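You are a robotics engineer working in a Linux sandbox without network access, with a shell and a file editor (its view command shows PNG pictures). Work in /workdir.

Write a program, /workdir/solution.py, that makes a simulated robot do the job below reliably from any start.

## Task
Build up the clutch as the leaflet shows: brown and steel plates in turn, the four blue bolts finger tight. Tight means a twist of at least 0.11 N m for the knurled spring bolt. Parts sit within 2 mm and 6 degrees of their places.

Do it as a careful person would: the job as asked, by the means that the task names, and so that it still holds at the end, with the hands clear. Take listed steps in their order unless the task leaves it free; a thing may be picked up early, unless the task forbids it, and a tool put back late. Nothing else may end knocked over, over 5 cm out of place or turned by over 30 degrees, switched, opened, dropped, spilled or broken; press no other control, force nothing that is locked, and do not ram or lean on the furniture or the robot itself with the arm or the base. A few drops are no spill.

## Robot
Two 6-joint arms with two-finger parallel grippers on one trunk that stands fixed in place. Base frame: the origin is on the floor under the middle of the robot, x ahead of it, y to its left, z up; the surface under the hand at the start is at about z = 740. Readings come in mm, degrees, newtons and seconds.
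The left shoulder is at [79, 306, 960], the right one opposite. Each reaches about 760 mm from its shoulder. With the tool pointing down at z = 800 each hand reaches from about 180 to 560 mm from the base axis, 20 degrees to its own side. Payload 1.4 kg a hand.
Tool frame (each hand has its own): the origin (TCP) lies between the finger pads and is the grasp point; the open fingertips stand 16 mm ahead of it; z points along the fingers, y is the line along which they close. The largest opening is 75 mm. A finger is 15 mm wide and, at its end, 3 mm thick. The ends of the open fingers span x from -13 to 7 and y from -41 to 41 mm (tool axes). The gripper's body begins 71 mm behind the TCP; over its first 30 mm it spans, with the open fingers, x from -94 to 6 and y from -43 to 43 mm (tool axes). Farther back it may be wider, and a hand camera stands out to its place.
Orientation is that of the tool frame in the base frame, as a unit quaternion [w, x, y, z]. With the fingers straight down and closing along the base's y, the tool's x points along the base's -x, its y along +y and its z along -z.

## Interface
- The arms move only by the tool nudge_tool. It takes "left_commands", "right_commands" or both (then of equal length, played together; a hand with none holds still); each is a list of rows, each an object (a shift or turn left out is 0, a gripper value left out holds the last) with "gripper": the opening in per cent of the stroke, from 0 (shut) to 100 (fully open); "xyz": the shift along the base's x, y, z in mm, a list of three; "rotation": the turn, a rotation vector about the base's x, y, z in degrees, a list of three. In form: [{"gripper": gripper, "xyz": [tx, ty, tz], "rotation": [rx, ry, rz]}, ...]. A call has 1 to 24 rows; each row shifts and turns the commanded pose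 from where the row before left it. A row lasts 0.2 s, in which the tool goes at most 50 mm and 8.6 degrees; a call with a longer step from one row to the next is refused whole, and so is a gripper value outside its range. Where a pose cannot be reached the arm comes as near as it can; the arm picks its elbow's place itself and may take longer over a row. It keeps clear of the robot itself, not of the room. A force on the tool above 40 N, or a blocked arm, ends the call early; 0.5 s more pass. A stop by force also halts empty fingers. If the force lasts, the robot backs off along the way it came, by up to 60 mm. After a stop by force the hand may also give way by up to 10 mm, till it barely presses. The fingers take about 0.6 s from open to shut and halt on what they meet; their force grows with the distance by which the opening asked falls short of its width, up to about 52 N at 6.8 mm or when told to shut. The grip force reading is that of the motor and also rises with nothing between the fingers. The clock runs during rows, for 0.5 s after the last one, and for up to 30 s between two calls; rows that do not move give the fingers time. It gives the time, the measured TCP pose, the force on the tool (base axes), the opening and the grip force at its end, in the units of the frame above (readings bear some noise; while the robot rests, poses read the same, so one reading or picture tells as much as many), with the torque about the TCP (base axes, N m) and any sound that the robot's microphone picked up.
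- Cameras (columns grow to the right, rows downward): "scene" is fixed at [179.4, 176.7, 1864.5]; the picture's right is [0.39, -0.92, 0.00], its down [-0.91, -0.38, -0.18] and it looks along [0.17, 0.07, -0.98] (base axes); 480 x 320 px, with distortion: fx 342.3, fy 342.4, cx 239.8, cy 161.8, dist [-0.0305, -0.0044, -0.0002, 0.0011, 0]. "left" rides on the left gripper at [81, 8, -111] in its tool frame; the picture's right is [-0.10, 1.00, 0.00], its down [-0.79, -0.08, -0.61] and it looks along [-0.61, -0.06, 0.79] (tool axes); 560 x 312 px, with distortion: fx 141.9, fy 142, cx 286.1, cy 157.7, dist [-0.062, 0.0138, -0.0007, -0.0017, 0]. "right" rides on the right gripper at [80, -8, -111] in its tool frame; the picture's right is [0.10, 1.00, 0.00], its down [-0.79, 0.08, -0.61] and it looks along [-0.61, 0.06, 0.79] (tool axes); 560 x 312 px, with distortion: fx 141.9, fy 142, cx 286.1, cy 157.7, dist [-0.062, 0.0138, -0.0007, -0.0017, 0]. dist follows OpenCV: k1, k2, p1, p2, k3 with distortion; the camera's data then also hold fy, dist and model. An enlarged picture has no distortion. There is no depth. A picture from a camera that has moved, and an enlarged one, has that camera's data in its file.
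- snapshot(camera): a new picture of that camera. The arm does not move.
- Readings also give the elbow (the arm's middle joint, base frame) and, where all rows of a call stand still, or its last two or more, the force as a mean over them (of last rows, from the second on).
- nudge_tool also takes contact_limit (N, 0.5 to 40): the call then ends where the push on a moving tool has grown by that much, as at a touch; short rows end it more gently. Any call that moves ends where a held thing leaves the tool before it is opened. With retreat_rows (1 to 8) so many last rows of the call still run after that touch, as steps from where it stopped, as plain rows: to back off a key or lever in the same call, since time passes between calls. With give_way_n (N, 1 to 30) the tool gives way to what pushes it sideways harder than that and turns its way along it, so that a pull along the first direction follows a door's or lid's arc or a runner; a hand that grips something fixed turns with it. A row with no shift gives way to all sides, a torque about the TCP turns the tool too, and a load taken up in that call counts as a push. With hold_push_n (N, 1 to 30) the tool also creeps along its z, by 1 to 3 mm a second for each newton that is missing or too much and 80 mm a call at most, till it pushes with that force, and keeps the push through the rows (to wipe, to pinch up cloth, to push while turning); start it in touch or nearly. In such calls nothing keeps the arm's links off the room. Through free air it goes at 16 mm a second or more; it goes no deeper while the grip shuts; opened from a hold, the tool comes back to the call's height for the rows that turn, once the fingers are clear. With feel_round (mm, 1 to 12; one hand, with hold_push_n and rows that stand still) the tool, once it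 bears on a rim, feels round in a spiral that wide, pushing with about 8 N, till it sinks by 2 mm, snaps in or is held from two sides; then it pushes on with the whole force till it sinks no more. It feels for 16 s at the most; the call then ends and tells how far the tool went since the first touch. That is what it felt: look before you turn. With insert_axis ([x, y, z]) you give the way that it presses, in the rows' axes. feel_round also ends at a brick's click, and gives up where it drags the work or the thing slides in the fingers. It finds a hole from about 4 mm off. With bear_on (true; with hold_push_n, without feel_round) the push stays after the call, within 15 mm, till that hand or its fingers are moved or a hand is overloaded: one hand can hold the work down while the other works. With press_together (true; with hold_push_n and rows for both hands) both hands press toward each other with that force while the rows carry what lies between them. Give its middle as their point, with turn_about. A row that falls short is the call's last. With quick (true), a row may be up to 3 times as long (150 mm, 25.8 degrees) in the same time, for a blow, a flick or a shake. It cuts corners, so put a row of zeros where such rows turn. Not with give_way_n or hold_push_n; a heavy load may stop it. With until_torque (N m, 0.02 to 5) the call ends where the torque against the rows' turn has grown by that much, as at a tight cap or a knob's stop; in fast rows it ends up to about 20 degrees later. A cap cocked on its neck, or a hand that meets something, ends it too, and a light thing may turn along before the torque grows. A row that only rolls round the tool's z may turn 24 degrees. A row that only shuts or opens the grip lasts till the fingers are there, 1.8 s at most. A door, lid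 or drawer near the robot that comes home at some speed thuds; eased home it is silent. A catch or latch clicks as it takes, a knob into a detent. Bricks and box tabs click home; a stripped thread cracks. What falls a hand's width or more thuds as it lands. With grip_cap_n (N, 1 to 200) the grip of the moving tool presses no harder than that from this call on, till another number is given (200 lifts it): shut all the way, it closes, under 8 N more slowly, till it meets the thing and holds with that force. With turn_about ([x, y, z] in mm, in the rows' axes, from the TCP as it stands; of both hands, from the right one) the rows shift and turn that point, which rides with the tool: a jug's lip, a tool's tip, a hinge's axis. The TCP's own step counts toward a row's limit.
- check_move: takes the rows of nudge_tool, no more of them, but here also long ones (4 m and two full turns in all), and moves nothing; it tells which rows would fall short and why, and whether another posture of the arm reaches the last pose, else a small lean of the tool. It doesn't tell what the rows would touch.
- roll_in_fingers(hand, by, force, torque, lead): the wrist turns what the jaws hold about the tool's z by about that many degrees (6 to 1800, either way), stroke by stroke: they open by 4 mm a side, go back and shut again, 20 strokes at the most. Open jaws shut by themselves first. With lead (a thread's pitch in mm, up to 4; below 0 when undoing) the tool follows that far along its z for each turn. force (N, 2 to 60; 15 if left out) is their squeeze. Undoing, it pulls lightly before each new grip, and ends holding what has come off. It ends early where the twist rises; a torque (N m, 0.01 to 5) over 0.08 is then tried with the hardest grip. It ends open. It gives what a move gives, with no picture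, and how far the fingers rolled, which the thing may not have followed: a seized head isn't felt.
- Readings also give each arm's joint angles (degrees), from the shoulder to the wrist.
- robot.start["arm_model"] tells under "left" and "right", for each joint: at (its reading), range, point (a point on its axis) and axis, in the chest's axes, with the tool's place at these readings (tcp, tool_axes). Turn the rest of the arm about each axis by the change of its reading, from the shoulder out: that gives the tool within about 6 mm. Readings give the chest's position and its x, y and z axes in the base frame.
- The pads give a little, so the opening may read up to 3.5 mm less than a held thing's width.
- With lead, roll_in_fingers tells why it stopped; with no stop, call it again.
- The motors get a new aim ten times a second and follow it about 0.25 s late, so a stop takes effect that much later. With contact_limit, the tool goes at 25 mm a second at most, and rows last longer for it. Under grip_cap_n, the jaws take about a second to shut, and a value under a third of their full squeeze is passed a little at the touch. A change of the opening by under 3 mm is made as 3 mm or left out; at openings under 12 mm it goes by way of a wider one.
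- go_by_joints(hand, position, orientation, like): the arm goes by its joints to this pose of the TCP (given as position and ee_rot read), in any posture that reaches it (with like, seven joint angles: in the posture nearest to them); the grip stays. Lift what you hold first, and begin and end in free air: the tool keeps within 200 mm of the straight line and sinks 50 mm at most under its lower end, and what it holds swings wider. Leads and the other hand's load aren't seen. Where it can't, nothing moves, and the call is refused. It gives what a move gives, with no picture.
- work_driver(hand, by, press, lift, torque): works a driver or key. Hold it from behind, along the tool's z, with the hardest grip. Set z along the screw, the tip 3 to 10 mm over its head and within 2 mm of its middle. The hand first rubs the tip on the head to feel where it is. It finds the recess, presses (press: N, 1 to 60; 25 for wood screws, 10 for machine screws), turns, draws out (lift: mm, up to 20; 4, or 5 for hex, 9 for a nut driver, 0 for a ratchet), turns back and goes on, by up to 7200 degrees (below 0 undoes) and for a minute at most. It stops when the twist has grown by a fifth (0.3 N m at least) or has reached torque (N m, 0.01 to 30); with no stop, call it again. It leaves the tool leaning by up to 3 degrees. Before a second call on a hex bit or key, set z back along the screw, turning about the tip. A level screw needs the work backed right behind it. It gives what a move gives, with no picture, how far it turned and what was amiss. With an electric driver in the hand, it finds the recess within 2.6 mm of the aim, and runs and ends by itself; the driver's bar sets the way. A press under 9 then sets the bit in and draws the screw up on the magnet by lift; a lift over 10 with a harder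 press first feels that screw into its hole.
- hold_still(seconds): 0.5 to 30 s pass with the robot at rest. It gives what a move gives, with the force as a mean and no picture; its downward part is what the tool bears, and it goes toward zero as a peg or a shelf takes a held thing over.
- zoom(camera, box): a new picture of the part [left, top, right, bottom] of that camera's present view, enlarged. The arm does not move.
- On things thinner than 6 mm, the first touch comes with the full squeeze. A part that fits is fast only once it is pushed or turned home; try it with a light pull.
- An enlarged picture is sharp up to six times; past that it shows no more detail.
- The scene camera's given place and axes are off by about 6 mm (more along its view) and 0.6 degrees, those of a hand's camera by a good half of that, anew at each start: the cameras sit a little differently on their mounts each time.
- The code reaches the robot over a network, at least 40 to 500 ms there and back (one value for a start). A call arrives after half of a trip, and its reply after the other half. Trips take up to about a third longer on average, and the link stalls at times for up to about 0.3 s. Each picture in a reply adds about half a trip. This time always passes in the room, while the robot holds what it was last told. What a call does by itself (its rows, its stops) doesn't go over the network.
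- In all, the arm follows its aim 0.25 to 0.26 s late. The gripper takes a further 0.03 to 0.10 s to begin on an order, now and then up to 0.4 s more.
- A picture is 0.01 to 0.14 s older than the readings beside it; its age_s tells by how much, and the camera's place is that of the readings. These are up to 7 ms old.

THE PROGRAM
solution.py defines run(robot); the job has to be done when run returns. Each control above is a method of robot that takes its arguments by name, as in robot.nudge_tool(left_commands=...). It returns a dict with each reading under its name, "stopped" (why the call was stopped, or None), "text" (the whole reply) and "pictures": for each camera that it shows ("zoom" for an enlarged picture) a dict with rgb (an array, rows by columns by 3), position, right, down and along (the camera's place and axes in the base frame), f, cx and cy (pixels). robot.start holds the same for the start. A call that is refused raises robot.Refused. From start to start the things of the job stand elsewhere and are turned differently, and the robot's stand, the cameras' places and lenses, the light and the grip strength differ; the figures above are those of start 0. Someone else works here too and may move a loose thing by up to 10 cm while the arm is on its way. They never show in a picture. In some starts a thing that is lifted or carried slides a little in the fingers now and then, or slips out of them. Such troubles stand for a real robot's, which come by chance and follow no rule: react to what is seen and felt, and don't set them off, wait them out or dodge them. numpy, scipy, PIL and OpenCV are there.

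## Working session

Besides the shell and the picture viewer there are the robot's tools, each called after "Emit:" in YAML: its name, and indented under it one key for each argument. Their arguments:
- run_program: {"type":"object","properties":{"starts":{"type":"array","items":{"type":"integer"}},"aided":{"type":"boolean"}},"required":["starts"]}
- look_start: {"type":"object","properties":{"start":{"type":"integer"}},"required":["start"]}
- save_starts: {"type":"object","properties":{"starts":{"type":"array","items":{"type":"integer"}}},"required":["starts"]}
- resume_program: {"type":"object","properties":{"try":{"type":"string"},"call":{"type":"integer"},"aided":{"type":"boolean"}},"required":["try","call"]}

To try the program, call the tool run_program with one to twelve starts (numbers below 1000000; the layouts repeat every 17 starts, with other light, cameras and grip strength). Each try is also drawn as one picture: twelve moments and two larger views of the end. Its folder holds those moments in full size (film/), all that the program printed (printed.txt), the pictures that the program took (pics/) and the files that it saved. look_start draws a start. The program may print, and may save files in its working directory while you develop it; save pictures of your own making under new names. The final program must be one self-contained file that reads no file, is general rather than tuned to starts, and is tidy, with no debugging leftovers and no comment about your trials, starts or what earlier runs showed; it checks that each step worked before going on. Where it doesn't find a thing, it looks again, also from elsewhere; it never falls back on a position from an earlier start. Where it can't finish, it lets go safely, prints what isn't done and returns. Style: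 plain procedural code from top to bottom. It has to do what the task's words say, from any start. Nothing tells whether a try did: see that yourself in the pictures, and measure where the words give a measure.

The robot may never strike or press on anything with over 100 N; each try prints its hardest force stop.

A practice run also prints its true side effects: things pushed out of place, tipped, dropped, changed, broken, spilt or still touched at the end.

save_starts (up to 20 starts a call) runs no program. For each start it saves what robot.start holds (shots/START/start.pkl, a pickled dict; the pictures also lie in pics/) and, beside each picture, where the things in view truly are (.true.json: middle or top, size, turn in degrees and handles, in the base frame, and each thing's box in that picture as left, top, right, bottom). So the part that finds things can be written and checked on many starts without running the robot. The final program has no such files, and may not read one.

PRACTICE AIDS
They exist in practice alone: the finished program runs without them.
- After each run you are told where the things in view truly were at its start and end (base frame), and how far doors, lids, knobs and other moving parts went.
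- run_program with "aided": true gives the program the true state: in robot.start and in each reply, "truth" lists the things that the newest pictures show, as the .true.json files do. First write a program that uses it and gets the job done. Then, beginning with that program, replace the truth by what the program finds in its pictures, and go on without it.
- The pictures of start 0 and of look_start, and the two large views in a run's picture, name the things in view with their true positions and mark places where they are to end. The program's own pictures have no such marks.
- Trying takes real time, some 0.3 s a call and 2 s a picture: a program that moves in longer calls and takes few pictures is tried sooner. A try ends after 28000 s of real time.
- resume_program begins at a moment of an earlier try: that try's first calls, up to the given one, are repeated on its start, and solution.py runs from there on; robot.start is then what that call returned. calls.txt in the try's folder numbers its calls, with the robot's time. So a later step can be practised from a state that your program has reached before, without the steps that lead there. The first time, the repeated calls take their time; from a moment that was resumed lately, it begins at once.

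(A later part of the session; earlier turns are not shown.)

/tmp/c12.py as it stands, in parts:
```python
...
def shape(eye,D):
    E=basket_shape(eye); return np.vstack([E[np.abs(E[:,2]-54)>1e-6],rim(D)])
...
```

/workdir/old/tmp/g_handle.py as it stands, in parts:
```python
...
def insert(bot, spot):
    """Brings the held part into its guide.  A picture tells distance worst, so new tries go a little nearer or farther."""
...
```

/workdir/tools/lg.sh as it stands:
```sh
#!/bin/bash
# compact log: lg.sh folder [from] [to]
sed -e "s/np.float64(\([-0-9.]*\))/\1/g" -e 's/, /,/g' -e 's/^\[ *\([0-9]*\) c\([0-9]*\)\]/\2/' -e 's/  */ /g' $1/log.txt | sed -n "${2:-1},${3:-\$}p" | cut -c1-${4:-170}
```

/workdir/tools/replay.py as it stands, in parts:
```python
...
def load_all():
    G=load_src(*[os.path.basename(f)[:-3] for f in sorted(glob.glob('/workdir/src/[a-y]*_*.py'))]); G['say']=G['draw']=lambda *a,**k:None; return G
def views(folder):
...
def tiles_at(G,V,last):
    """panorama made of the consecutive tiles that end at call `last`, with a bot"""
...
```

```bash
cd /workdir; tools/lg.sh runs/034_start103 1 2000 230 | grep -v "^[0-9]* *\(steer\|held\|basket [0-9.]* *$\|lower\|part\)" | head -150
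```

```text
1 mount left 0.95 [-5.64,-1.21,1.04,-0.0,-0.02,-0.16]
2 mount right 0.86 [1.2,-5.62,0.77,0.03,0.1,0.06]
29 find scene {'basket': (1,[0.96,0.31]),'green tr': (0,[0.37,0.32]),'brown pl': (3,[1.0,1.0,0.85,0.56,0.26]),'steel pl': (1,[1.0,0.6,0.57,0.46]),'pressure': (1,[0.97,0.31])}
29 plan left brown plate [507.0,164.0,794.0] w 17.5 head 20 lean 8 8 cost 19 32
31 find left {'brown pl': (1,[0.87,0.27])}
31 found brown plate [0.52,20.86,2.18,1.21,-4.44,3.64] 4.6 1 False
31 plan left brown plate [507.0,164.0,794.0] w 17.5 head 24 lean 13 8 cost 9 31
41 grip 17.1 55.2 [0.56,0.55,-0.23,-0.2,0.01,-0.05]
42 bring left brown plate 315 13.95 [24.18,46.77,77.26,48.48,87.15,-22.19]
44 basket 0.86 ([-3.51,-15.44,3.07,-4.07,-3.46,3.64],1.0)
60 SEAT brown plate 0.92 [0.3,0.25,-0.19,-0.36,-0.38,-0.0]
61 TRUE brown plate [501.0,162.0] -91.0 [(0.0,1.0,[770.0,773.0],0)]
61 DONE 1 brown plate real 142 cpu 15
61 plan left steel plate [507.0,164.0,792.0] w 13.1 head -12 lean 28 24 cost 20 49
63 find left {'steel pl': (1,[1.0,0.28,0.19,0.19])}
63 found steel plate [-8.86,-11.63,-6.15,-1.61,0.63,-0.43] 1.73 1 False
63 plan left steel plate [507.0,164.0,792.0] w 13.1 head -12 lean 24 20 cost 21 46
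71 grip 11.3 55.0 [-1.36,0.13,-0.09,-0.22,0.05,-0.16]
72 bring left steel plate 0 4.49 [10.61,37.7,94.84,23.48,85.94,-0.86]
74 basket 0.87 ([8.17,2.72,3.8,0.6,-0.62,-0.6],1.0)
92 SEAT steel plate 0.81 [-0.08,-0.6,0.16,-0.07,-0.23,-0.17]
93 TRUE steel plate [501.0,162.0] -91.0 [(0.0,0.0,[773.0,775.0],0)]
93 DONE 2 steel plate real 224 cpu 19
93 plan left brown plate [507.0,164.0,794.0] w 17.5 head 23 lean 15 12 cost 7 34
95 find left {'brown pl': (1,[0.84,0.26])}
95 found brown plate [17.96,16.95,22.96,3.54,-2.06,0.18] 4.1 1 False
95 plan left brown plate [507.0,164.0,794.0] w 17.5 head 23 lean 21 16 cost 5 37
101 grip 17.3 55.1 [-1.02,0.26,0.57,0.1,-0.36,-0.14]
102 bring left brown plate 315 16.52 [23.46,36.53,93.49,29.71,82.85,-18.74]
104 basket 0.96 ([-10.9,-3.08,-5.26,-0.67,1.35,0.25],1.0)
116 SEAT brown plate 0.92 [-0.0,-0.6,-0.22,-0.21,-0.4,-0.07]
117 TRUE brown plate [501.0,162.0] -91.0 [(0.0,0.0,[775.0,778.0],0),(0.0,1.0,[770.0,773.0],0)]
117 DONE 3 brown plate real 292 cpu 22
143 find scene {'green tr': (0,[0.37,0.28]),'brown pl': (1,[1.0,0.58,0.27]),'steel pl': (1,[0.6,0.58,0.46])}
143 plan left steel plate [507.0,164.0,792.0] w 13.1 head -12 lean 36 32 cost 48 85
146 find left {'steel pl': (1,[1.0,0.32,0.3])}
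146 found steel plate [-28.49,-0.54,-7.15,-2.13,3.62,-30.04] 4.15 1 False
146 plan left steel plate [507.0,164.0,792.0] w 13.1 head -12 lean 27 24 cost 64 94
156 grip 11.3 55.6 [0.51,-0.07,-1.45,0.5,0.0,0.49]
157 bring left steel plate 0 6.37 [10.3,34.78,100.61,16.69,84.36,-1.45]
159 basket 0.88 ([8.02,5.05,3.85,0.64,-0.74,-0.32],1.0)
169 SEAT steel plate 0.84 [0.09,0.63,0.07,-0.1,-0.07,0.09]
170 TRUE steel plate [501.0,162.0] -91.0 [(0.0,0.0,[773.0,775.0],0),(0.0,1.0,[778.0,779.0],0)]
170 DONE 4 steel plate real 400 cpu 34
170 plan left brown plate [507.0,164.0,794.0] w 17.5 head 23 lean 11 8 cost 6 21
172 find left {'brown pl': (1,[0.86,0.85])}
172 found brown plate [17.24,17.2,11.15,3.37,-2.22,0.63] 4.04 1 False
172 plan left brown plate [507.0,164.0,794.0] w 17.5 head 24 lean 13 8 cost 2 17
180 grip 17.3 54.5 [-0.08,0.12,0.19,-0.14,-0.27,0.02]
181 bring left brown plate 0 7.16 [9.54,44.96,78.45,44.37,88.4,11.12]
183 basket 0.89 ([1.89,0.99,-6.81,0.5,-0.23,0.71],1.0)
193 SEAT brown plate 0.97 [-0.02,-0.02,-0.35,-0.15,-0.35,-0.33]
194 TRUE brown plate [501.0,162.0] -91.0 [(0.0,0.0,[775.0,778.0],0),(0.0,0.0,[779.0,782.0],0),(0.0,1.0,[770.0,773.0],0)]
194 DONE 5 brown plate real 464 cpu 36
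219 find scene {'green tr': (0,[0.37,0.28]),'brown pl': (0,[0.57,0.28]),'steel pl': (1,[0.58,0.46])}
219 plan left steel plate [507.0,164.0,792.0] w 13.1 head -12 lean 13 8 cost 22 34
222 find left {'steel pl': (1,[1.0,0.27])}
222 found steel plate [-24.08,-11.56,4.87,-2.73,2.5,0.17] 3.7 1 False
222 plan left steel plate [507.0,164.0,792.0] w 13.1 head -12 lean 12 8 cost 20 32
234 grip 11.3 55.5 [-1.03,-0.97,0.17,0.09,0.6,-0.31]
235 bring left steel plate 0 3.31 [10.56,48.03,73.99,44.51,87.57,-1.75]
237 basket 0.93 ([-1.61,-1.94,-3.12,-0.39,0.19,-0.0],1.0)
247 SEAT steel plate 0.98 [0.11,-0.33,0.09,-0.04,0.02,0.03]
248 TRUE steel plate [501.0,162.0] -91.0 [(0.0,0.0,[773.0,775.0],0),(0.0,0.0,[782.0,784.0],0),(0.0,1.0,[778.0,779.0],0)]
248 DONE 6 steel plate real 596 cpu 48
273 find scene {'green tr': (0,[0.35,0.27]),'brown pl': (1,[0.57,0.28])}
273 plan left brown plate [507.0,164.0,794.0] w 17.5 head 24 lean 12 8 cost 11 26
275 find left {'brown pl': (1,[0.9,0.25])}
275 found brown plate [20.93,27.31,25.22,3.79,-1.85,-0.28] 4.21 1 False
275 plan left brown plate [507.0,164.0,794.0] w 17.5 head 23 lean 12 8 cost 10 25
281 grip 17.3 55.1 [-1.28,0.42,-1.14,0.37,-0.43,-0.03]
282 bring left brown plate 0 7.27 [9.46,45.55,78.31,43.9,88.63,11.8]
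284 basket 0.83 ([0.7,0.35,-1.41,-0.0,-0.11,0.02],1.0)
298 SEAT brown plate 0.98 [0.2,-0.07,-0.3,-0.13,-0.18,-0.42]
299 TRUE brown plate [501.0,162.0] -91.0 [(0.0,0.0,[775.0,778.0],0),(0.0,0.0,[779.0,782.0],0),(0.0,1.0,[770.0,773.0],0),(0.0,0.0,[784.0,787.0],0)]
299 DONE 7 brown plate real 713 cpu 56
324 find scene {'green tr': (1,[0.53,0.37])}
326 green tray 0.33 ([5.14,-3.36,2.69,-0.55,0.49,1.33],1.0)
327 basket 0.91 ([4.96,2.66,4.07,0.29,0.1,0.19],1.0)
341 find left {'push rod': (0,[0.55,0.49]),'pusher': (0,[0.71,0.61]),'needle b': (1,[1.0,0.0]),'washer': (0,[0.73,0.2]),'spring': (2,[0.99,0.82,0.66,0.56,0.24]),'bolt': (4,[0.95,0.92,0.89,0.77,0.48])}
343 green tray 0.15 ([-4.35,-20.51,2.78,1.16,-0.8,0.92],1.0)
344 basket 0.94 ([10.42,6.47,0.08,1.06,-0.71,-0.24],1.0)
362 find left {'push rod': (0,[0.46,0.41]),'pusher': (0,[0.37,0.29]),'needle b': (0,[0.44,0.38]),'washer': (0,[0.0,0.0]),'spring': (3,[0.92,0.87,0.84,0.6,0.27]),'bolt': (0,[0.42,0.41,0.37,0.37,0.35])}
364 green tray 0.13 ([36.78,6.74,67.07,-0.97,-0.59,-34.31],0.65)
365 basket 0.88 ([-21.92,-21.87,-5.54,-2.95,1.8,-0.32],1.0)
382 find left {'push rod': (0,[0.47,0.42]),'pusher': (0,[0.3,0.23]),'needle b': (0,[0.38,0.24]),'washer': (0,[0.16,0.15]),'spring': (0,[0.3,0.24,0.0]),'bolt': (0,[0.47,0.44,0.42,0.36,0.32])}
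387 green tray 0.37 ([-5.48,-5.24,-3.62,0.83,-0.64,1.25],1.0)
388 basket 0.89 ([-5.31,-5.28,-1.53,0.08,0.71,-0.26],1.0)
403 find right {'push rod': (1,[0.61,0.49]),'pusher': (0,[0.55,0.51]),'needle b': (1,[0.97,0.34]),'washer': (0,[0.53,0.48]),'spring': (4,[0.89,0.89,0.83,0.8,0.57]),'bolt': (4,[0.84,0.83,0.79,0.78,0.34])}
403 plan left push rod [507.0,164.0,776.0] w 8.0 head -62 lean 14 8 cost 30 42
408 green tray 0.21 ([-34.32,-13.87,0.58,-1.24,0.12,0.58],1.0)
409 find left {'push rod': (1,[0.92,0.39]),'pusher': (1,[0.89,0.31]),'needle b': (0,[0.0,0.0]),'washer': (0,[0.78,0.2]),'spring': (0,[0.23,0.22,0.2,0.18,0.16]),'bolt': (2,[1.0,0.96,0.37,0.37,0.25])}
409 found push rod [-0.79,20.7,16.78,1.47,0.9,-0.64] 1.73 4 False
409 plan left push rod [507.0,164.0,776.0] w 8.0 head -63 lean 12 8 cost 33 44
415 grip 6.7 55.1 [-0.25,1.03,0.69,0.82,-0.53,0.15]
416 bring left push rod 45 4.69 [17.54,47.92,73.04,46.03,85.49,-0.43]
418 basket 0.95 ([0.54,7.19,-2.39,0.88,-0.16,0.48],1.0)
449 SEAT push rod 0.79 [-0.2,0.22,-0.13,-0.22,-0.45,0.0]
450 TRUE push rod [501.0,162.0] -91.0 [(0.0,1.0,[746.0,782.0],0)]
450 DONE 8 push rod real 1076 cpu 106
452 green tray 0.3 ([-87.51,-26.66,9.89,2.68,-0.4,1.32],0.92)
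453 basket 0.91 ([10.82,4.98,7.91,0.77,-0.42,0.11],1.0)
467 find left {'pusher': (1,[0.75,0.63]),'needle b': (1,[1.0,0.0]),'washer': (0,[0.79,0.31]),'spring': (3,[0.99,0.89,0.83,0.62,0.24]),'bolt': (4,[0.93,0.92,0.9,0.87,0.5])}
467 plan left pusher [507.0,164.0,782.0] w 11.5 head -51 lean 13 8 cost 15 26
469 green tray 0.26 ([9.81,-11.12,-17.62,1.34,-0.1,3.42],1.0)
470 find left {'pusher': (1,[0.91,0.42]),'needle b': (0,[0.0,0.0]),'washer': (0,[0.82,0.69]),'spring': (0,[0.25,0.23,0.23,0.21,0.19]),'bolt': (2,[1.0,1.0,0.4,0.32,0.18])}
470 found pusher [-16.93,5.28,9.53,-1.34,0.73,0.74] 1.52 3 False
470 plan left pusher [507.0,164.0,782.0] w 11.5 head -66 lean 13 8 cost 25 36
476 grip 10.1 55.7 [-0.75,0.99,-0.85,0.2,1.02,0.09]
477 bring left pusher 50 1.16 [17.16,48.57,70.36,47.68,89.19,-0.72]
479 basket 0.95 ([-9.38,-6.61,-9.76,-0.78,0.69,-0.1],1.0)
498 SEAT pusher 0.79 [-0.13,0.7,-0.06,-0.34,-0.22,-0.0]
499 TRUE pusher [501.0,162.0] -91.0 [(0.0,1.0,[777.0,798.0],0)]
499 DONE 9 pusher real 1210 cpu 123
499 plan left needle bearing [507.0,164.0,798.0] w 25.6 head -61 lean 13 8 cost 14 67
501 green tray 0.21 ([-1.38,0.0,-1.11,-1.02,-0.2,1.27],0.86)
502 find left {'needle b': (1,[1.0,0.27]),'washer': (0,[0.73,0.72]),'spring': (0,[0.25,0.24,0.24,0.24,0.2]),'bolt': (1,[1.0,0.33,0.24,0.24,0.23])}
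502 found needle bearing [-14.68,6.28,15.17,-1.03,1.14,-0.0] 1.54 2 False
502 plan left needle bearing [507.0,164.0,798.0] w 25.6 head -67 lean 14 8 cost 19 71
508 grip 24.5 55.2 [-0.76,1.28,-0.18,-0.31,-0.74,0.07]
509 bring left needle bearing 30 45.22 [18.01,48.51,72.08,47.71,84.52,-19.52]
511 basket 0.98 ([-2.36,-0.27,-2.4,-0.07,0.48,0.01],1.0)
524 SEAT needle bearing 1.0 [-0.44,-0.29,-0.42,-0.42,-0.13,-0.0]
525 TRUE needle bearing [501.0,162.0] -91.0 [(-1.0,0.0,[786.0,788.0],0)]
525 DONE 10 needle bearing real 1299 cpu 130
527 green tray 0.27 ([-86.66,-26.61,8.72,2.89,-0.67,1.42],0.93)
528 basket 0.94 ([11.8,5.32,7.13,0.77,-0.69,0.27],1.0)
542 find left {'washer': (0,[0.31,0.28]),'spring': (3,[0.99,0.81,0.66,0.54,0.28]),'bolt': (4,[0.95,0.92,0.87,0.83,0.44])}
544 green tray 0.15 ([-4.08,-21.27,-3.48,-0.29,0.07,0.73],1.0)
545 basket 0.97 ([10.26,7.23,-0.34,1.19,-0.75,-0.49],1.0)
563 find left {'washer': (0,[0.0,0.0]),'spring': (3,[0.9,0.88,0.83,0.58,0.2]),'bolt': (0,[0.47,0.44,0.4,0.38,0.36])}
565 green tray 0.12 ([40.18,12.32,62.71,-1.1,-0.1,-36.16],0.66)
566 basket 0.92 ([-21.43,-21.15,-5.65,-3.03,1.71,-0.15],1.0)
583 find left {'washer': (0,[0.19,0.17]),'spring': (0,[0.23,0.21]),'bolt': (0,[0.4,0.38,0.3,0.29,0.28])}
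588 green tray 0.38 ([-0.68,-6.65,-4.05,1.0,-0.69,1.57],1.0)
589 basket 0.89 ([-0.42,0.78,0.83,0.12,-0.03,0.07],1.0)
604 find right {'washer': (0,[0.51,0.0]),'spring': (4,[0.9,0.89,0.83,0.82,0.5]),'bolt': (4,[0.84,0.84,0.79,0.78,0.37])}
609 green tray 0.1 ([15.88,-13.84,8.34,-0.02,-0.02,12.11],0.4)
610 basket 0.9 ([12.67,5.14,0.88,1.12,-0.94,-0.15],0.9)
628 find left {'washer': (0,[0.0,0.0]),'spring': (0,[0.0]),'bolt': (0,[0.49,0.41,0.39,0.39,0.32])}
636 fallen scene washer 230 [(0.54,[313.0,254.0,14.0],54),(0.52,[338.0,130.0,22.0],68),(0.45,[364.0,309.0,13.0],48),(0.29,[503.0,-29.0,4.0],5)]
638 basket 0.95 ([-2.07,8.76,5.66,0.72,0.03,0.67],1.0)
647 fallen left washer 230 [(0.37,[538.0,-30.0,12.0],38),(0.3,[540.0,-32.0,10.0],25),(0.3,[388.0,193.0,1.0],9),(0.3,[616.0,96.0,16.0],63)]
649 basket 0.96 ([-4.16,-7.99,-2.88,-0.98,0.25,-0.24],1.0)
658 fallen left washer 230 [(0.38,[473.0,42.0,8.0],35),(0.31,[523.0,-38.0,3.0],5),(0.2,[385.0,196.0,8.0],33),(0.2,[323.0,75.0,13.0],1)]
660 basket 0.97 ([13.63,14.85,3.81,2.08,-1.0,-0.03],1.0)
670 fallen left washer 230 [(0.27,[557.0,51.0,12.0],48),(0.25,[544.0,-36.0,6.0],19),(0.2,[323.0,318.0,13.0],0),(0.02,[320.0,60.0,-5.0],13)]
672 basket 0.97 ([-4.42,-8.81,-0.36,-1.06,0.25,-0.2],1.0)
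680 fallen left washer 230 [(0.31,[511.0,59.0,13.0],35),(0.29,[472.0,-6.0,3.0],6),(0.26,[509.0,63.0,19.0],23),(0.26,[536.0,-38.0,4.0],8)]
682 basket 0.92 ([-15.25,-10.47,-5.21,-1.48,1.28,0.22],1.0)
```

```bash
cd /workdir; ls runs/034_start103 | grep -v "^v0\|^v1\|^bot" ; ls runs/034_start103/pics | head -8; cat tools/pz.py; sed -n 1,60p tools/replay.py; cat runs/034_start103/printed.txt | head -30
```

```text
calls.txt
film
film.png
lens.pkl
log.txt
pics
printed.txt
solution.py
v2001.jpg
v2003.jpg
v2011.jpg
v2012.jpg
v2014.jpg
v2015.jpg
v2031.jpg
v2032.jpg
v2052.jpg
v2053.jpg
v2075.jpg
v2076.jpg
v2096.jpg
v2097.jpg
v2126.jpg
v2138.jpg
v2149.jpg
v2163.jpg
v2176.jpg
v2189.jpg
v2201.jpg
v2216.jpg
v2229.jpg
v2230.jpg
v2243.jpg
v2257.jpg
v2271.jpg
v2281.jpg
v2287.jpg
v2288.jpg
v2290.jpg
v2291.jpg
v2307.jpg
v2308.jpg
v2328.jpg
v2329.jpg
v2351.jpg
v2352.jpg
v2372.jpg
v2373.jpg
v2402.jpg
v2413.jpg
v2427.jpg
v2442.jpg
v2456.jpg
v2468.jpg
v2482.jpg
v2497.jpg
v2511.jpg
v2525.jpg
v2526.jpg
v2537.jpg
v2551.jpg
v2562.jpg
v2565.jpg
v2571.jpg
v2577.jpg
v2581.jpg
v2582.jpg
v2584.jpg
v2586.jpg
v2588.jpg
v2589.jpg
v2591.jpg
v2593.jpg
v2595.jpg
v2597.jpg
v2599.jpg
v2601.jpg
v2603.jpg
v2605.jpg
v2611.jpg
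v2612.jpg
v2614.jpg
v2615.jpg
v2631.jpg
v2632.jpg
v2652.jpg
v2653.jpg
v2675.jpg
v2676.jpg
v2696.jpg
v2697.jpg
v2726.jpg
v2737.jpg
v2750.jpg
v2765.jpg
v2779.jpg
v2791.jpg
v2805.jpg
v2820.jpg
v2834.jpg
v2848.jpg
v2849.jpg
v2860.jpg
v2874.jpg
v2885.jpg
v2891.jpg
v2895.jpg
v2897.jpg
v2899.jpg
v2901.jpg
v2903.jpg
v2910.jpg
v2911.jpg
v2912.jpg
v2913.jpg
views.pkl
000_left.json
000_left.png
000_right.json
000_right.png
000_scene.json
000_scene.png
001_zoom.json
001_zoom.png
# pz.py out cols scale folder call call ...   montage of the zoom pictures of these calls (turned upright), overlays if there are any
import sys; sys.path.insert(0,'/workdir/tools')
from replay import *
out,cols,sc=sys.argv[1],int(sys.argv[2]),float(sys.argv[3]); ims=[]
for a in sys.argv[4:]:
    if not a.rstrip('p').isdigit(): folder='/workdir/runs/'+a; V={v['call']:v for v in views(folder)}; continue
    c=int(a.rstrip('p')); f='%s/v%04d.jpg'%(folder,c)
    im=cv2.imread(f if os.path.exists(f) and not a.endswith('p') else V[c]['file']); im=cv2.resize(im,(int(840*sc),int(468*sc)),interpolation=cv2.INTER_CUBIC)
    if V[c]['hand']!='scene': im=im[::-1,::-1].copy()
    cv2.putText(im,folder[-9:]+' %d'%c,(4,16),0,.5,(0,255,255),1); ims.append(im)
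grid(ims,cols,out)
import sys,json,time; sys.path.insert(0,'/workdir/tools')
from dev import *
def load_all():
    G=load_src(*[os.path.basename(f)[:-3] for f in sorted(glob.glob('/workdir/src/[a-y]*_*.py'))]); G['say']=G['draw']=lambda *a,**k:None; return G
def views(folder):
    f=open(folder+'/views.pkl','rb'); V=[]
    while True:
        try: V.append(pickle.load(f))
        except EOFError: break
    Z=sorted(glob.glob(folder+'/pics/*_zoom.png'),key=lambda p:int(os.path.basename(p).split('_')[0]))
    L={}
    for l in open(folder+'/log.txt'):
        try: c=int(l.split('c')[1].split(']')[0])
        except: continue
        L.setdefault(c,[]).append(l.split(']',1)[1].strip())
    for v in V:
        if v['n']<=len(Z): v['file']=Z[v['n']-1]
        v['log']=L.get(v['call'],[]); v['next']=L.get(v['call']+1,[]); v['folder']=folder
    return [v for v in V if 'file' in v]
def rebuild(G,v):
    p=json.load(open(v['file'][:-3]+'json')); p['rgb']=cv2.imread(v['file'])[:,:,::-1]
    hand=v['hand']; held=v['held'] and {**v['held'],'part':G['KINDS'][v['name']]}
    bot={'mount':{hand:v['mount']},'pose':{hand:v['pose']},'opening':{hand:v['opening']},'held':{hand:held},'solids':v['solids']}
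    bot.update({'shift':{hand:v['shift']},'places':v['places']} if 'shift' in v else {'shift':{hand:np.eye(4)},'places':{'basket':[v['basket']]}})
    view={'image':G['softened'](p['rgb']),'f':p['f'],'centre':np.array([p['cx'],p['cy']]),'camera':v['camera'],'slopes':{},'hidden':G['covering'](bot,hand)}
    return bot,view,p
def show(G,view,shape,T,label='',sc=1.5,im=None):
    E,px,n=G['edges_in_view'](view,T,G['visible'](view,shape,T))
    if im is None: im=cv2.resize(np.clip(view['image'],0,255).astype(np.uint8)[:,:,::-1],None,fx=sc,fy=sc,interpolation=cv2.INTER_CUBIC)
    if len(E):
        off,st=G['match_edges'](view,px,n,E[:,6:],2)
        for u,o,s in zip(px,off,st): cv2.circle(im,tuple(np.round(((u+.5)*sc-.5)*8).astype(int)),6,(0,255,0) if s>0 and abs(o)<1 else (0,0,255),-1,cv2.LINE_AA,3)
    cv2.putText(im,label,(4,16),0,.5,(0,255,255),1); return im
def tiles_at(G,V,last):
    """panorama made of the consecutive tiles that end at call `last`, with a bot"""
    vs=[v for v in V if v['call']<=last]; out=[vs.pop()]
    P=lambda v:json.load(open(v['file'][:-3]+'json'))
    while vs and vs[-1]['call']==out[-1]['call']-1 and not vs[-1]['log']: out.append(vs.pop())
    T=[]
    for v in out[::-1]:
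        bot,view,p=rebuild(G,v); T.append({**view,'image':p['rgb']})
    size=np.array(T[0]['image'].shape[1::-1],float); f=np.median([t['f'] for t in T])
    corners=np.array([(c-t['centre'])*f/t['f'] for t in T for c in (0,size)]); centre,(w,h)=-corners.min(0),np.ptp(corners,axis=0).astype(int)
    image=np.full((h,w,3),90,np.uint8)
    for t in T:
        s=f/t['f']; cv2.warpAffine(np.ascontiguousarray(t['image'],np.uint8),np.c_[s*np.eye(2),centre-s*t['centre']],(w,h),image,cv2.INTER_LINEAR,cv2.BORDER_TRANSPARENT)
    bot['steps']=G['STEPS'][v['step']:]
    return bot,{**T[0],'image':image,'f':f,'centre':centre}
washer: the left arm fell short of its goal
washer: the left arm fell short of its goal
washer: the washer is not where it was seen
washer: the washer is not where it was seen
washer: the washer is lost from sight
washer: the hand doesn't settle at its goal
washer: the fingers missed the washer
washer: the left arm stopped: stopped in row 2 (left hand): the force on the tool passed its limit at 40 N (the readings are from after the stop); the commanded pose is now the measured one
washer: the washer is not where it was seen
washer: the hand doesn't settle at its goal
washer: the fingers missed the washer
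Not built in: washer, pressure plate, spring, spring, spring, spring, bolt, bolt, bolt, bolt
```

```bash
cd /workdir; cat > /tmp/a1.py <<'E'
import sys; sys.path.insert(0,'/workdir/tools')
from replay import *
G=load_all()
V=views('/workdir/runs/034_start103')
ims=[]
for last in (29,324):
    bot,view=tiles_at(G,V,last)
    im=view['image'][:,:,::-1]; print(im.shape)
    ims.append(cv2.resize(im,None,fx=.4,fy=.4,interpolation=cv2.INTER_AREA))
h=max(i.shape[0] for i in ims); w=max(i.shape[1] for i in ims)
cv2.imwrite('/tmp/m.png',np.vstack([cv2.copyMakeBorder(i,0,0,0,w-i.shape[1],0) for i in ims]))
E
python3 /tmp/a1.py
```

```text
(1923, 2409, 3)
(1923, 2409, 3)
```

View /tmp/m.png

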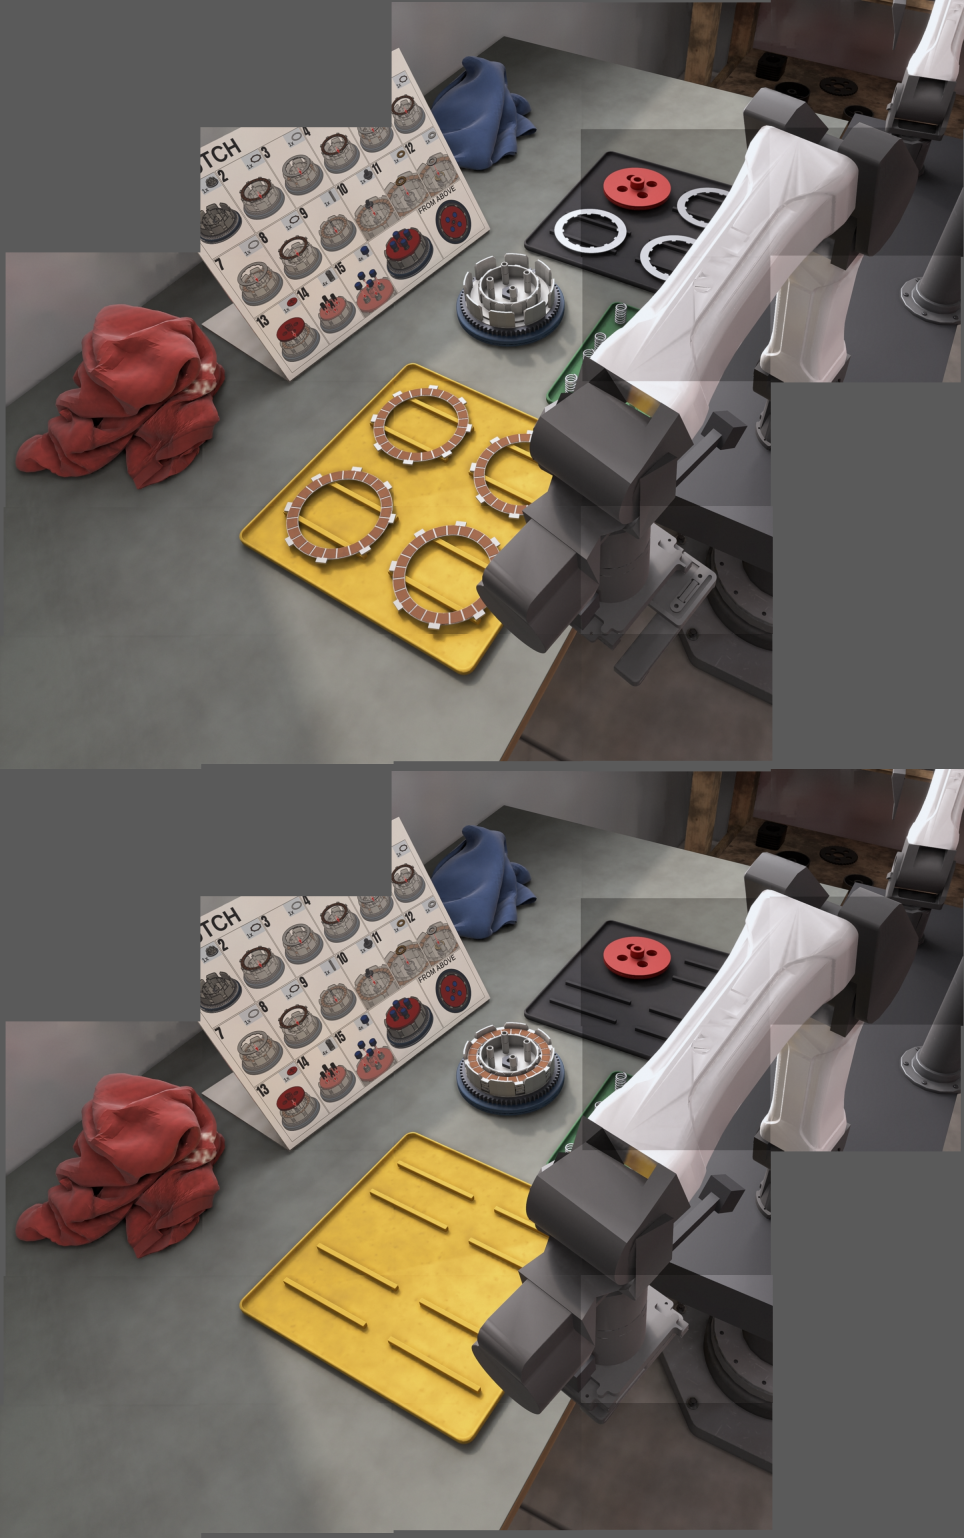

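```bash
cd /workdir; cat > /tmp/a2.py <<'E'
import sys; sys.path.insert(0,'/workdir/tools')
from replay import *
G=load_all()
V=views('/workdir/runs/034_start103')
ims=[]
for last in (467,542):
    bot,view=tiles_at(G,V,last)
    im=view['image'][::-1,::-1,::-1]; print(im.shape)
    ims.append(cv2.resize(im,None,fx=.5,fy=.5,interpolation=cv2.INTER_AREA))
h=max(i.shape[0] for i in ims); w=max(i.shape[1] for i in ims)
cv2.imwrite('/tmp/m.png',np.vstack([cv2.copyMakeBorder(i,0,0,0,w-i.shape[1],0) for i in ims]))
E
python3 /tmp/a2.py; for s in 102 104 105 106 107 109 111 112 116 117 118; do echo $s $(grep -o "'washer': ([0-9], \[[^]]*\]" runs/034_start$s/log.txt | sed -e 's/np.float64//g' -e "s/'washer'://" | tr -d '() ' | tr '\n' ' '); done
```

```text
(1215, 2166, 3)
(1215, 2166, 3)
102 1,[1.0,0.82] 0,[0.86,0.36] 0,[0.81,0.27] 1,[0.98,0.0] 1,[1.0,0.74]
104 1,[1.0,0.81] 0,[0.69,0.18] 0,[0.69,0.2] 1,[0.97,0.23] 1,[0.98,0.23]
105 1,[1.0,0.82] 0,[0.72,0.17] 0,[0.75,0.21] 1,[0.95,0.29] 1,[1.0,0.17]
106 1,[1.0,0.81] 0,[0.76,0.23] 0,[0.78,0.38] 1,[0.96,0.34] 1,[0.9,0.32]
107 1,[1.0,0.81] 0,[0.83,0.27] 0,[0.81,0.31] 1,[1.0,0.0] 1,[1.0,0.27]
109 1,[1.0,0.83] 0,[0.71,0.31] 0,[0.77,0.29] 0,[0.18,0.18] 1,[1.0,0.25]
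111 1,[1.0,0.83] 0,[0.68,0.17] 0,[0.7,0.25] 1,[0.99,0.2] 1,[0.99,0.26]
112 1,[1.0,0.81] 0,[0.71,0.54] 0,[0.81,0.55] 1,[1.0,0.0] 1,[1.0,0.4] 1,[1.0,0.2]
116 1,[1.0,0.81] 0,[0.27,0.2] 0,[0.58,0.24] 0,[0.62,0.26] 1,[0.99,0.18] 1,[1.0,0.39] 0,[0.32,0.26] 0,[0.26,0.0] 0,[0.27,0.24] 0,[0.0,0.0] 0,[0.52,0.34] 0,[0.09,0.09]
117 1,[1.0,0.81] 0,[0.72,0.33] 0,[0.73,0.21] 1,[1.0,0.14] 1,[0.99,0.26]
118 1,[1.0,0.81] 0,[0.79,0.3] 0,[0.77,0.48] 1,[0.95,0.25] 1,[0.99,0.29]
```

View /tmp/m.png

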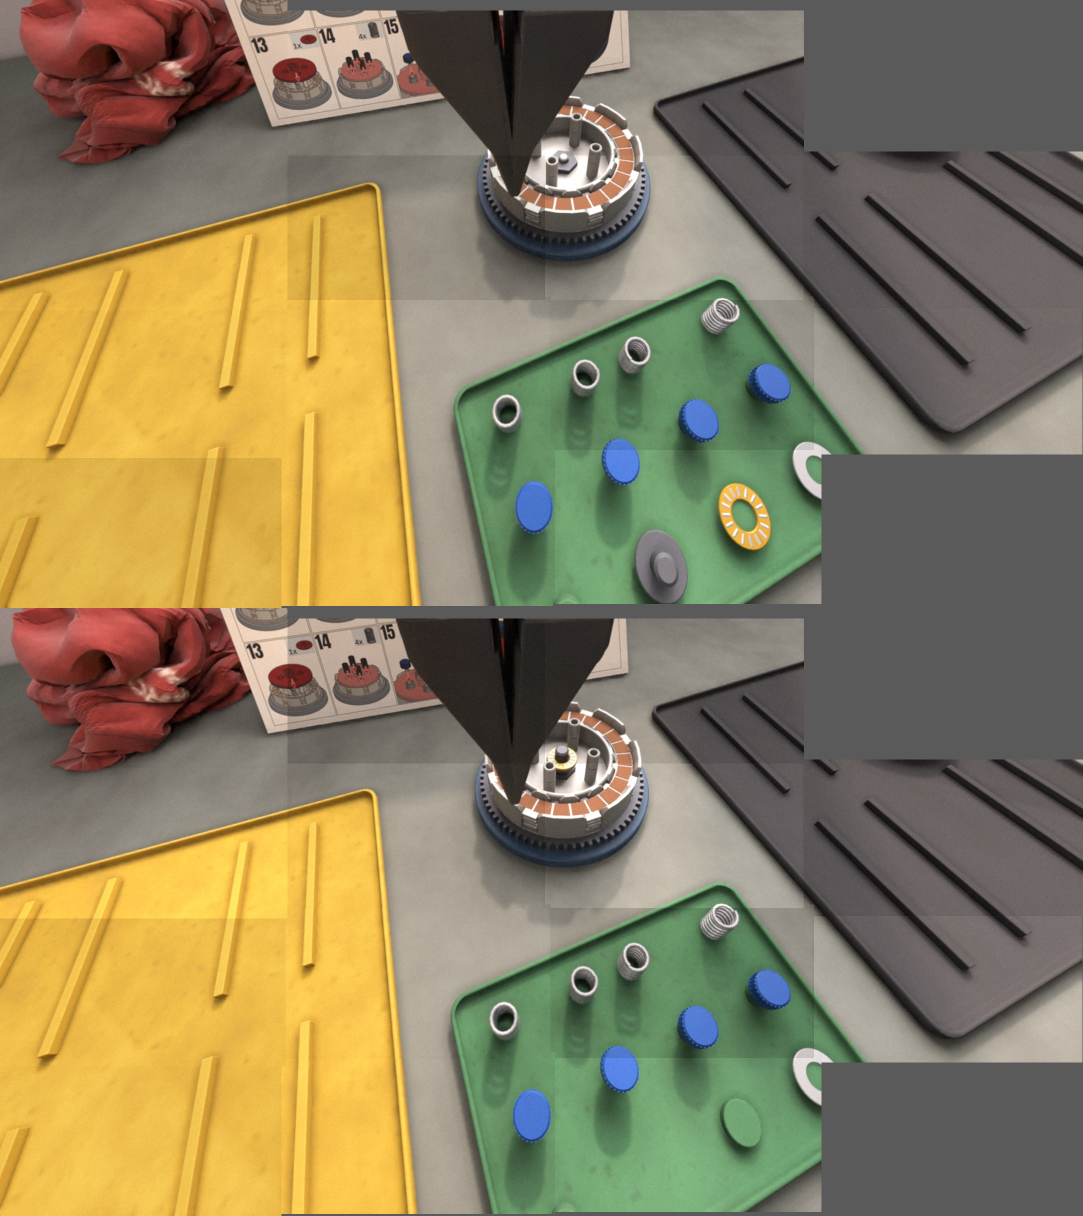

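```bash
cd /workdir; ls shots | tr '\n' ' '; cat tools/dev.py | head -60; python3 - <<'E'
import json,glob,pickle,numpy as np
for s in sorted(glob.glob('/workdir/shots/*'),key=lambda p:int(p.split('/')[-1])):
    f=glob.glob(s+'/pics/*scene.true.json')
    t=json.load(open(f[0])); t=t['things'] if isinstance(t,dict) else t
    c=json.load(open(f[0].replace('.true','')))
    g=[(x['centre'][:2],x['yaw']) for x in t if 'green' in x['name']]; b=[x['centre'][:2] for x in t if 'basket' in x['name']]
    print(s.split('/')[-1],np.round(c['position']),g,b)
E
```

```text
0 1 10 11 12 13 14 15 16 2 3 4 5 6 7 8 9 import sys,pickle,numpy as np,cv2,glob,os
from scipy.spatial.transform import Rotation
def load_src(*names):
    g={}
    for n in names: exec(compile(open('/workdir/src/'+n+'.py').read(),n,'exec'),g)
    return g
def cam_of(p):
    T=np.eye(4); R=np.array([p['right'],p['down'],p['along']]).T
    T[:3,:3]=Rotation.from_matrix(R).as_matrix(); T[:3,3]=p['position']; return T
def rectify(p,T_obj_in_cam,z,half,res=0.2,c=(0,0)):
    a=np.arange(-half,half,res); X,Y=np.meshgrid(a+c[0],-a+c[1])
    P=np.stack([X,Y,X*0+z],-1)@T_obj_in_cam[:3,:3].T+T_obj_in_cam[:3,3]
    u=(P[...,0]/P[...,2]*p['f']+p['cx']).astype('f4'); v=(P[...,1]/P[...,2]*p['f']+p['cy']).astype('f4')
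    return cv2.remap(np.ascontiguousarray(p['rgb'][:,:,::-1]),u,v,cv2.INTER_CUBIC)
def grid(ims,cols,out):
    h=max(i.shape[0] for i in ims); w=max(i.shape[1] for i in ims); o=[]
    for i in ims:
        c=np.zeros((h,w,3),np.uint8); c[:i.shape[0],:i.shape[1]]=i; o.append(c)
    while len(o)%cols: o.append(o[0]*0)
    cv2.imwrite(out,np.vstack([np.hstack(o[i:i+cols]) for i in range(0,len(o),cols)]))
def overlay(G,p,T,edges,sc=2,reach=2,crop=None):
    v=G['make_view'](p); im=cv2.resize(np.ascontiguousarray(p['rgb'][:,:,::-1]),None,fx=sc,fy=sc,interpolation=cv2.INTER_CUBIC)
    keep,px,n=G['edges_in_view'](v,T,edges)
    if len(keep):
        off,st=G['match_edges'](v,px,n,edges[keep,6:],reach)
        for u,o,s in zip(px,off,st):
            c=(0,255,0) if s>0 and abs(o)<1 else (0,0,255)
            cv2.circle(im,tuple(np.round(((u+.5)*sc-.5)*8).astype(int)),8,c,-1,cv2.LINE_AA,3)
    return im
def calibrate(G,items,shape,D,free,reaches=(5,4,3,2,2,2),spread=(30,30,30,10,10,10),fixed_pose=None):
    """items: list of [views,T]; joint fit of dims and poses"""
    inv,apply,exp6=G['inv'],G['apply'],G['exp6']
    for reach in reaches:
        n=len(free); H=np.zeros((n+6*len(items),)*2); b=np.zeros(len(H)); rs=[]
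        for i,it in enumerate(items):
            views,T=it[0],it[1]; eye=inv(T)[:3,3]; E=shape(eye,D)
            dE=[]
            for k in free:
                for h in(1e-4,-1e-4,1e-6):
                    E2=shape(eye,{**D,k:D[k]+h})
                    if E2.shape==E.shape: dE.append((E2[:,:3]-E[:,:3])/h); break
                else: dE.append(E[:,:3]*0)
            for v in views:
                keep,px,nn=G['edges_in_view'](v,T,E)
                if len(keep)<3: continue
                rows,off,st=G['edge_equations']([v],T,E,reach)
                J=np.c_[np.array([(rows[:,:3]*d[keep]).sum(1) for d in dE]).reshape(n,len(keep)).T,rows]
                w=np.minimum(st/0.03,1)*np.maximum(0,1-(off/(max(1.3,reach*0.9)))**2)**2
                idx=list(range(n))+list(range(n+6*i,n+6*i+6))
                H[np.ix_(idx,idx)]+=J.T@(J*w[:,None]); b[idx]+=J.T@(w*off); rs+=list(np.where(st>0,off,9))
        H+=np.diag(np.r_[np.ones(n)*0.3,np.tile(1/np.array(spread,float)**2,len(items))])
        x=np.linalg.solve(H,b)
        for k,d in zip(free,x): D[k]+=d
        for i,it in enumerate(items): it[1]=it[1]@exp6(x[n+6*i:n+6*i+6])
    rs=np.array(rs); sd=np.sqrt(np.diag(np.linalg.inv(H)))[:n]*0.5
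    print('inl %.2f rms %.2f'%((abs(rs)<1).mean(),rs[abs(rs)<1.5].std()),' '.join('%s=%.2f(%.2f)'%(k,D[k],s) for k,s in zip(free,sd)))
def tool(d,h):
    q=d[h+'_ee_rot']; T=np.eye(4); T[:3,3]=d[h+'_position']; T[:3,:3]=Rotation.from_quat([q[1],q[2],q[3],q[0]]).as_matrix(); return T
np.set_printoptions(linewidth=200,suppress=True)
0 [ 179.  177. 1864.] [] [[499.0, 291.0]]
1 [ 189.  113. 1860.] [] [[501.0, 162.0]]
2 [ 279.  103. 1867.] [] [[590.0, 79.0]]
3 [  26.  102. 1829.] [] [[502.0, 132.0]]
4 [ 328.   33. 1888.] [] [[669.0, 135.0]]
5 [ 183.  116. 1872.] [] [[491.0, 241.0]]
6 [ 208.  162. 1850.] [] [[536.0, 234.0]]
7 [ 102. 1004. 1142.] [] [[548.0, 131.0]]
8 [ 162.  152. 1842.] [] [[526.0, 137.0]]
9 [ 262.  -64. 1856.] [] [[586.0, 149.0]]
10 [ 241. 1285. 1559.] [] [[507.0, 105.0]]
11 [ 120.   52. 1837.] [] [[497.0, 172.0]]
12 [  85.  875. 1442.] [] [[501.0, 97.0]]
13 [ 191.   82. 1862.] [] [[534.0, 54.0]]
14 [ 130. -117. 1856.] [] [[564.0, 12.0]]
15 [ 187.  200. 1863.] [] [[598.0, 157.0]]
16 [ 280.  -99. 1845.] [] [[639.0, 27.0]]
```

```bash
cd /workdir; python3 - <<'E'
import json,glob,pickle,numpy as np
for s in (102,103,104,105,106,107,109,111,112,116,117,118):
    fs=sorted(glob.glob('/workdir/runs/034_start%d/bot*.pkl'%s),key=lambda p:int(p.split('bot')[-1][:-4]))
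    b=pickle.load(open(fs[min(9,len(fs)-1)],'rb'))
    g=b['places']['green tray'][0]; k=b['places']['basket'][0]
    print(s,s%17,b['pose']['scene'][:3,3].round(),'tray',g[:2,3].round(),round(np.degrees(np.arctan2(g[1,0],g[0,0]))),'basket',k[:2,3].round(), (g-k)[:2,3].round())
E
for s in 102 104 105 106 107 109 111 112 116 117 118; do echo $s $(grep -m1 "find scene" runs/034_start$s/log.txt | sed -e 's/np.float64//g'  | tr -d '() ' | cut -c1-250); done
```

```text
102 0 [  76.  123. 1829.] tray [308. 276.] -7 basket [500. 279.] [-193.   -2.]
103 1 [  32.  865. 1513.] tray [444. 222.] -1 basket [507. 164.] [-63.  58.]
104 2 [ 165. -136. 1809.] tray [405.  67.] -3 basket [595.  82.] [-190.  -15.]
105 3 [  20.  114. 1827.] tray [306. 120.] -5 basket [496. 133.] [-189.  -13.]
106 4 [ 298. -171. 1839.] tray [443. 112.] -2 basket [663. 125.] [-221.  -13.]
107 5 [ 154.  121. 1868.] tray [314. 210.] -5 basket [501. 238.] [-187.  -28.]
109 7 [  21.  983. 1064.] tray [400.  69.] 0 basket [565. 117.] [-165.  -48.]
111 9 [ 189. -101. 1826.] tray [402. 167.] 0 basket [578. 144.] [-176.   23.]
112 10 [  78. 1252. 1563.] tray [293. 110.] 0 basket [491. 100.] [-198.   10.]
116 14 [ 124.  143. 1861.] tray [357.  20.] -3 basket [572.  11.] [-215.    8.]
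117 15 [ 164.  359. 1832.] tray [393. 122.] -4 basket [597. 159.] [-203.  -37.]
118 16 [ 348.  -64. 1865.] tray [474.  20.] -2 basket [646.  29.] [-172.   -9.]
102 [12c32]findscene{'basket':1,[0.92,0.2],'greentr':1,[0.98,0.59],'brownpl':4,[1.0,1.0,1.0,0.96,0.18],'steelpl':3,[1.0,1.0,1.0,0.47],'pressure':1,[0.97,0.27]}
104 [15c35]findscene{'basket':1,[0.95,0.22],'greentr':1,[0.93,0.48],'brownpl':4,[1.0,1.0,0.99,0.98,0.17],'steelpl':3,[1.0,1.0,1.0,0.52],'pressure':1,[0.92,0.3]}
105 [13c36]findscene{'basket':1,[0.96,0.22],'greentr':1,[0.91,0.51],'brownpl':4,[1.0,1.0,1.0,1.0,0.21],'steelpl':3,[1.0,1.0,1.0,0.48],'pressure':1,[0.93,0.26]}
106 [12c34]findscene{'basket':1,[0.91,0.2],'greentr':1,[0.98,0.53],'brownpl':4,[1.0,1.0,1.0,1.0,0.19],'steelpl':3,[1.0,1.0,1.0,0.4],'pressure':1,[0.94,0.31]}
107 [12c33]findscene{'basket':1,[0.97,0.2],'greentr':1,[0.98,0.55],'brownpl':4,[1.0,1.0,1.0,1.0,0.17],'steelpl':3,[1.0,1.0,1.0,0.46],'pressure':1,[0.92,0.26]}
109 [14c26]findscene{'basket':1,[0.87,0.35],'greentr':1,[0.76,0.68],'brownpl':4,[0.95,0.88,0.86,0.85,0.25],'steelpl':2,[0.82,0.8,0.52,0.39],'pressure':0,[0.35,0.34]}
111 [14c36]findscene{'basket':1,[0.98,0.2],'greentr':1,[0.95,0.63],'brownpl':4,[1.0,1.0,0.97,0.97,0.18],'steelpl':3,[1.0,1.0,1.0,0.5],'pressure':1,[0.9,0.23]}
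112 [14c28]findscene{'basket':1,[0.98,0.25],'greentr':1,[0.62,0.25],'brownpl':4,[1.0,1.0,0.98,0.97,0.23],'steelpl':3,[1.0,0.86,0.77,0.49],'pressure':1,[0.98,0.3]}
116 [11c37]findscene{'basket':1,[0.99,0.22],'greentr':1,[0.99,0.51],'brownpl':4,[1.0,1.0,1.0,1.0,0.18],'steelpl':3,[1.0,1.0,1.0,0.51],'pressure':1,[0.94,0.25]}
117 [11c32]findscene{'basket':1,[0.92,0.22],'greentr':1,[0.94,0.55],'brownpl':4,[1.0,1.0,1.0,1.0,0.23],'steelpl':3,[1.0,1.0,1.0,0.47],'pressure':1,[0.94,0.34]}
118 [14c36]findscene{'basket':1,[0.97,0.16],'greentr':1,[0.99,0.51],'brownpl':4,[1.0,1.0,1.0,1.0,0.15],'steelpl':3,[1.0,1.0,1.0,0.46],'pressure':1,[0.89,0.26]}
```

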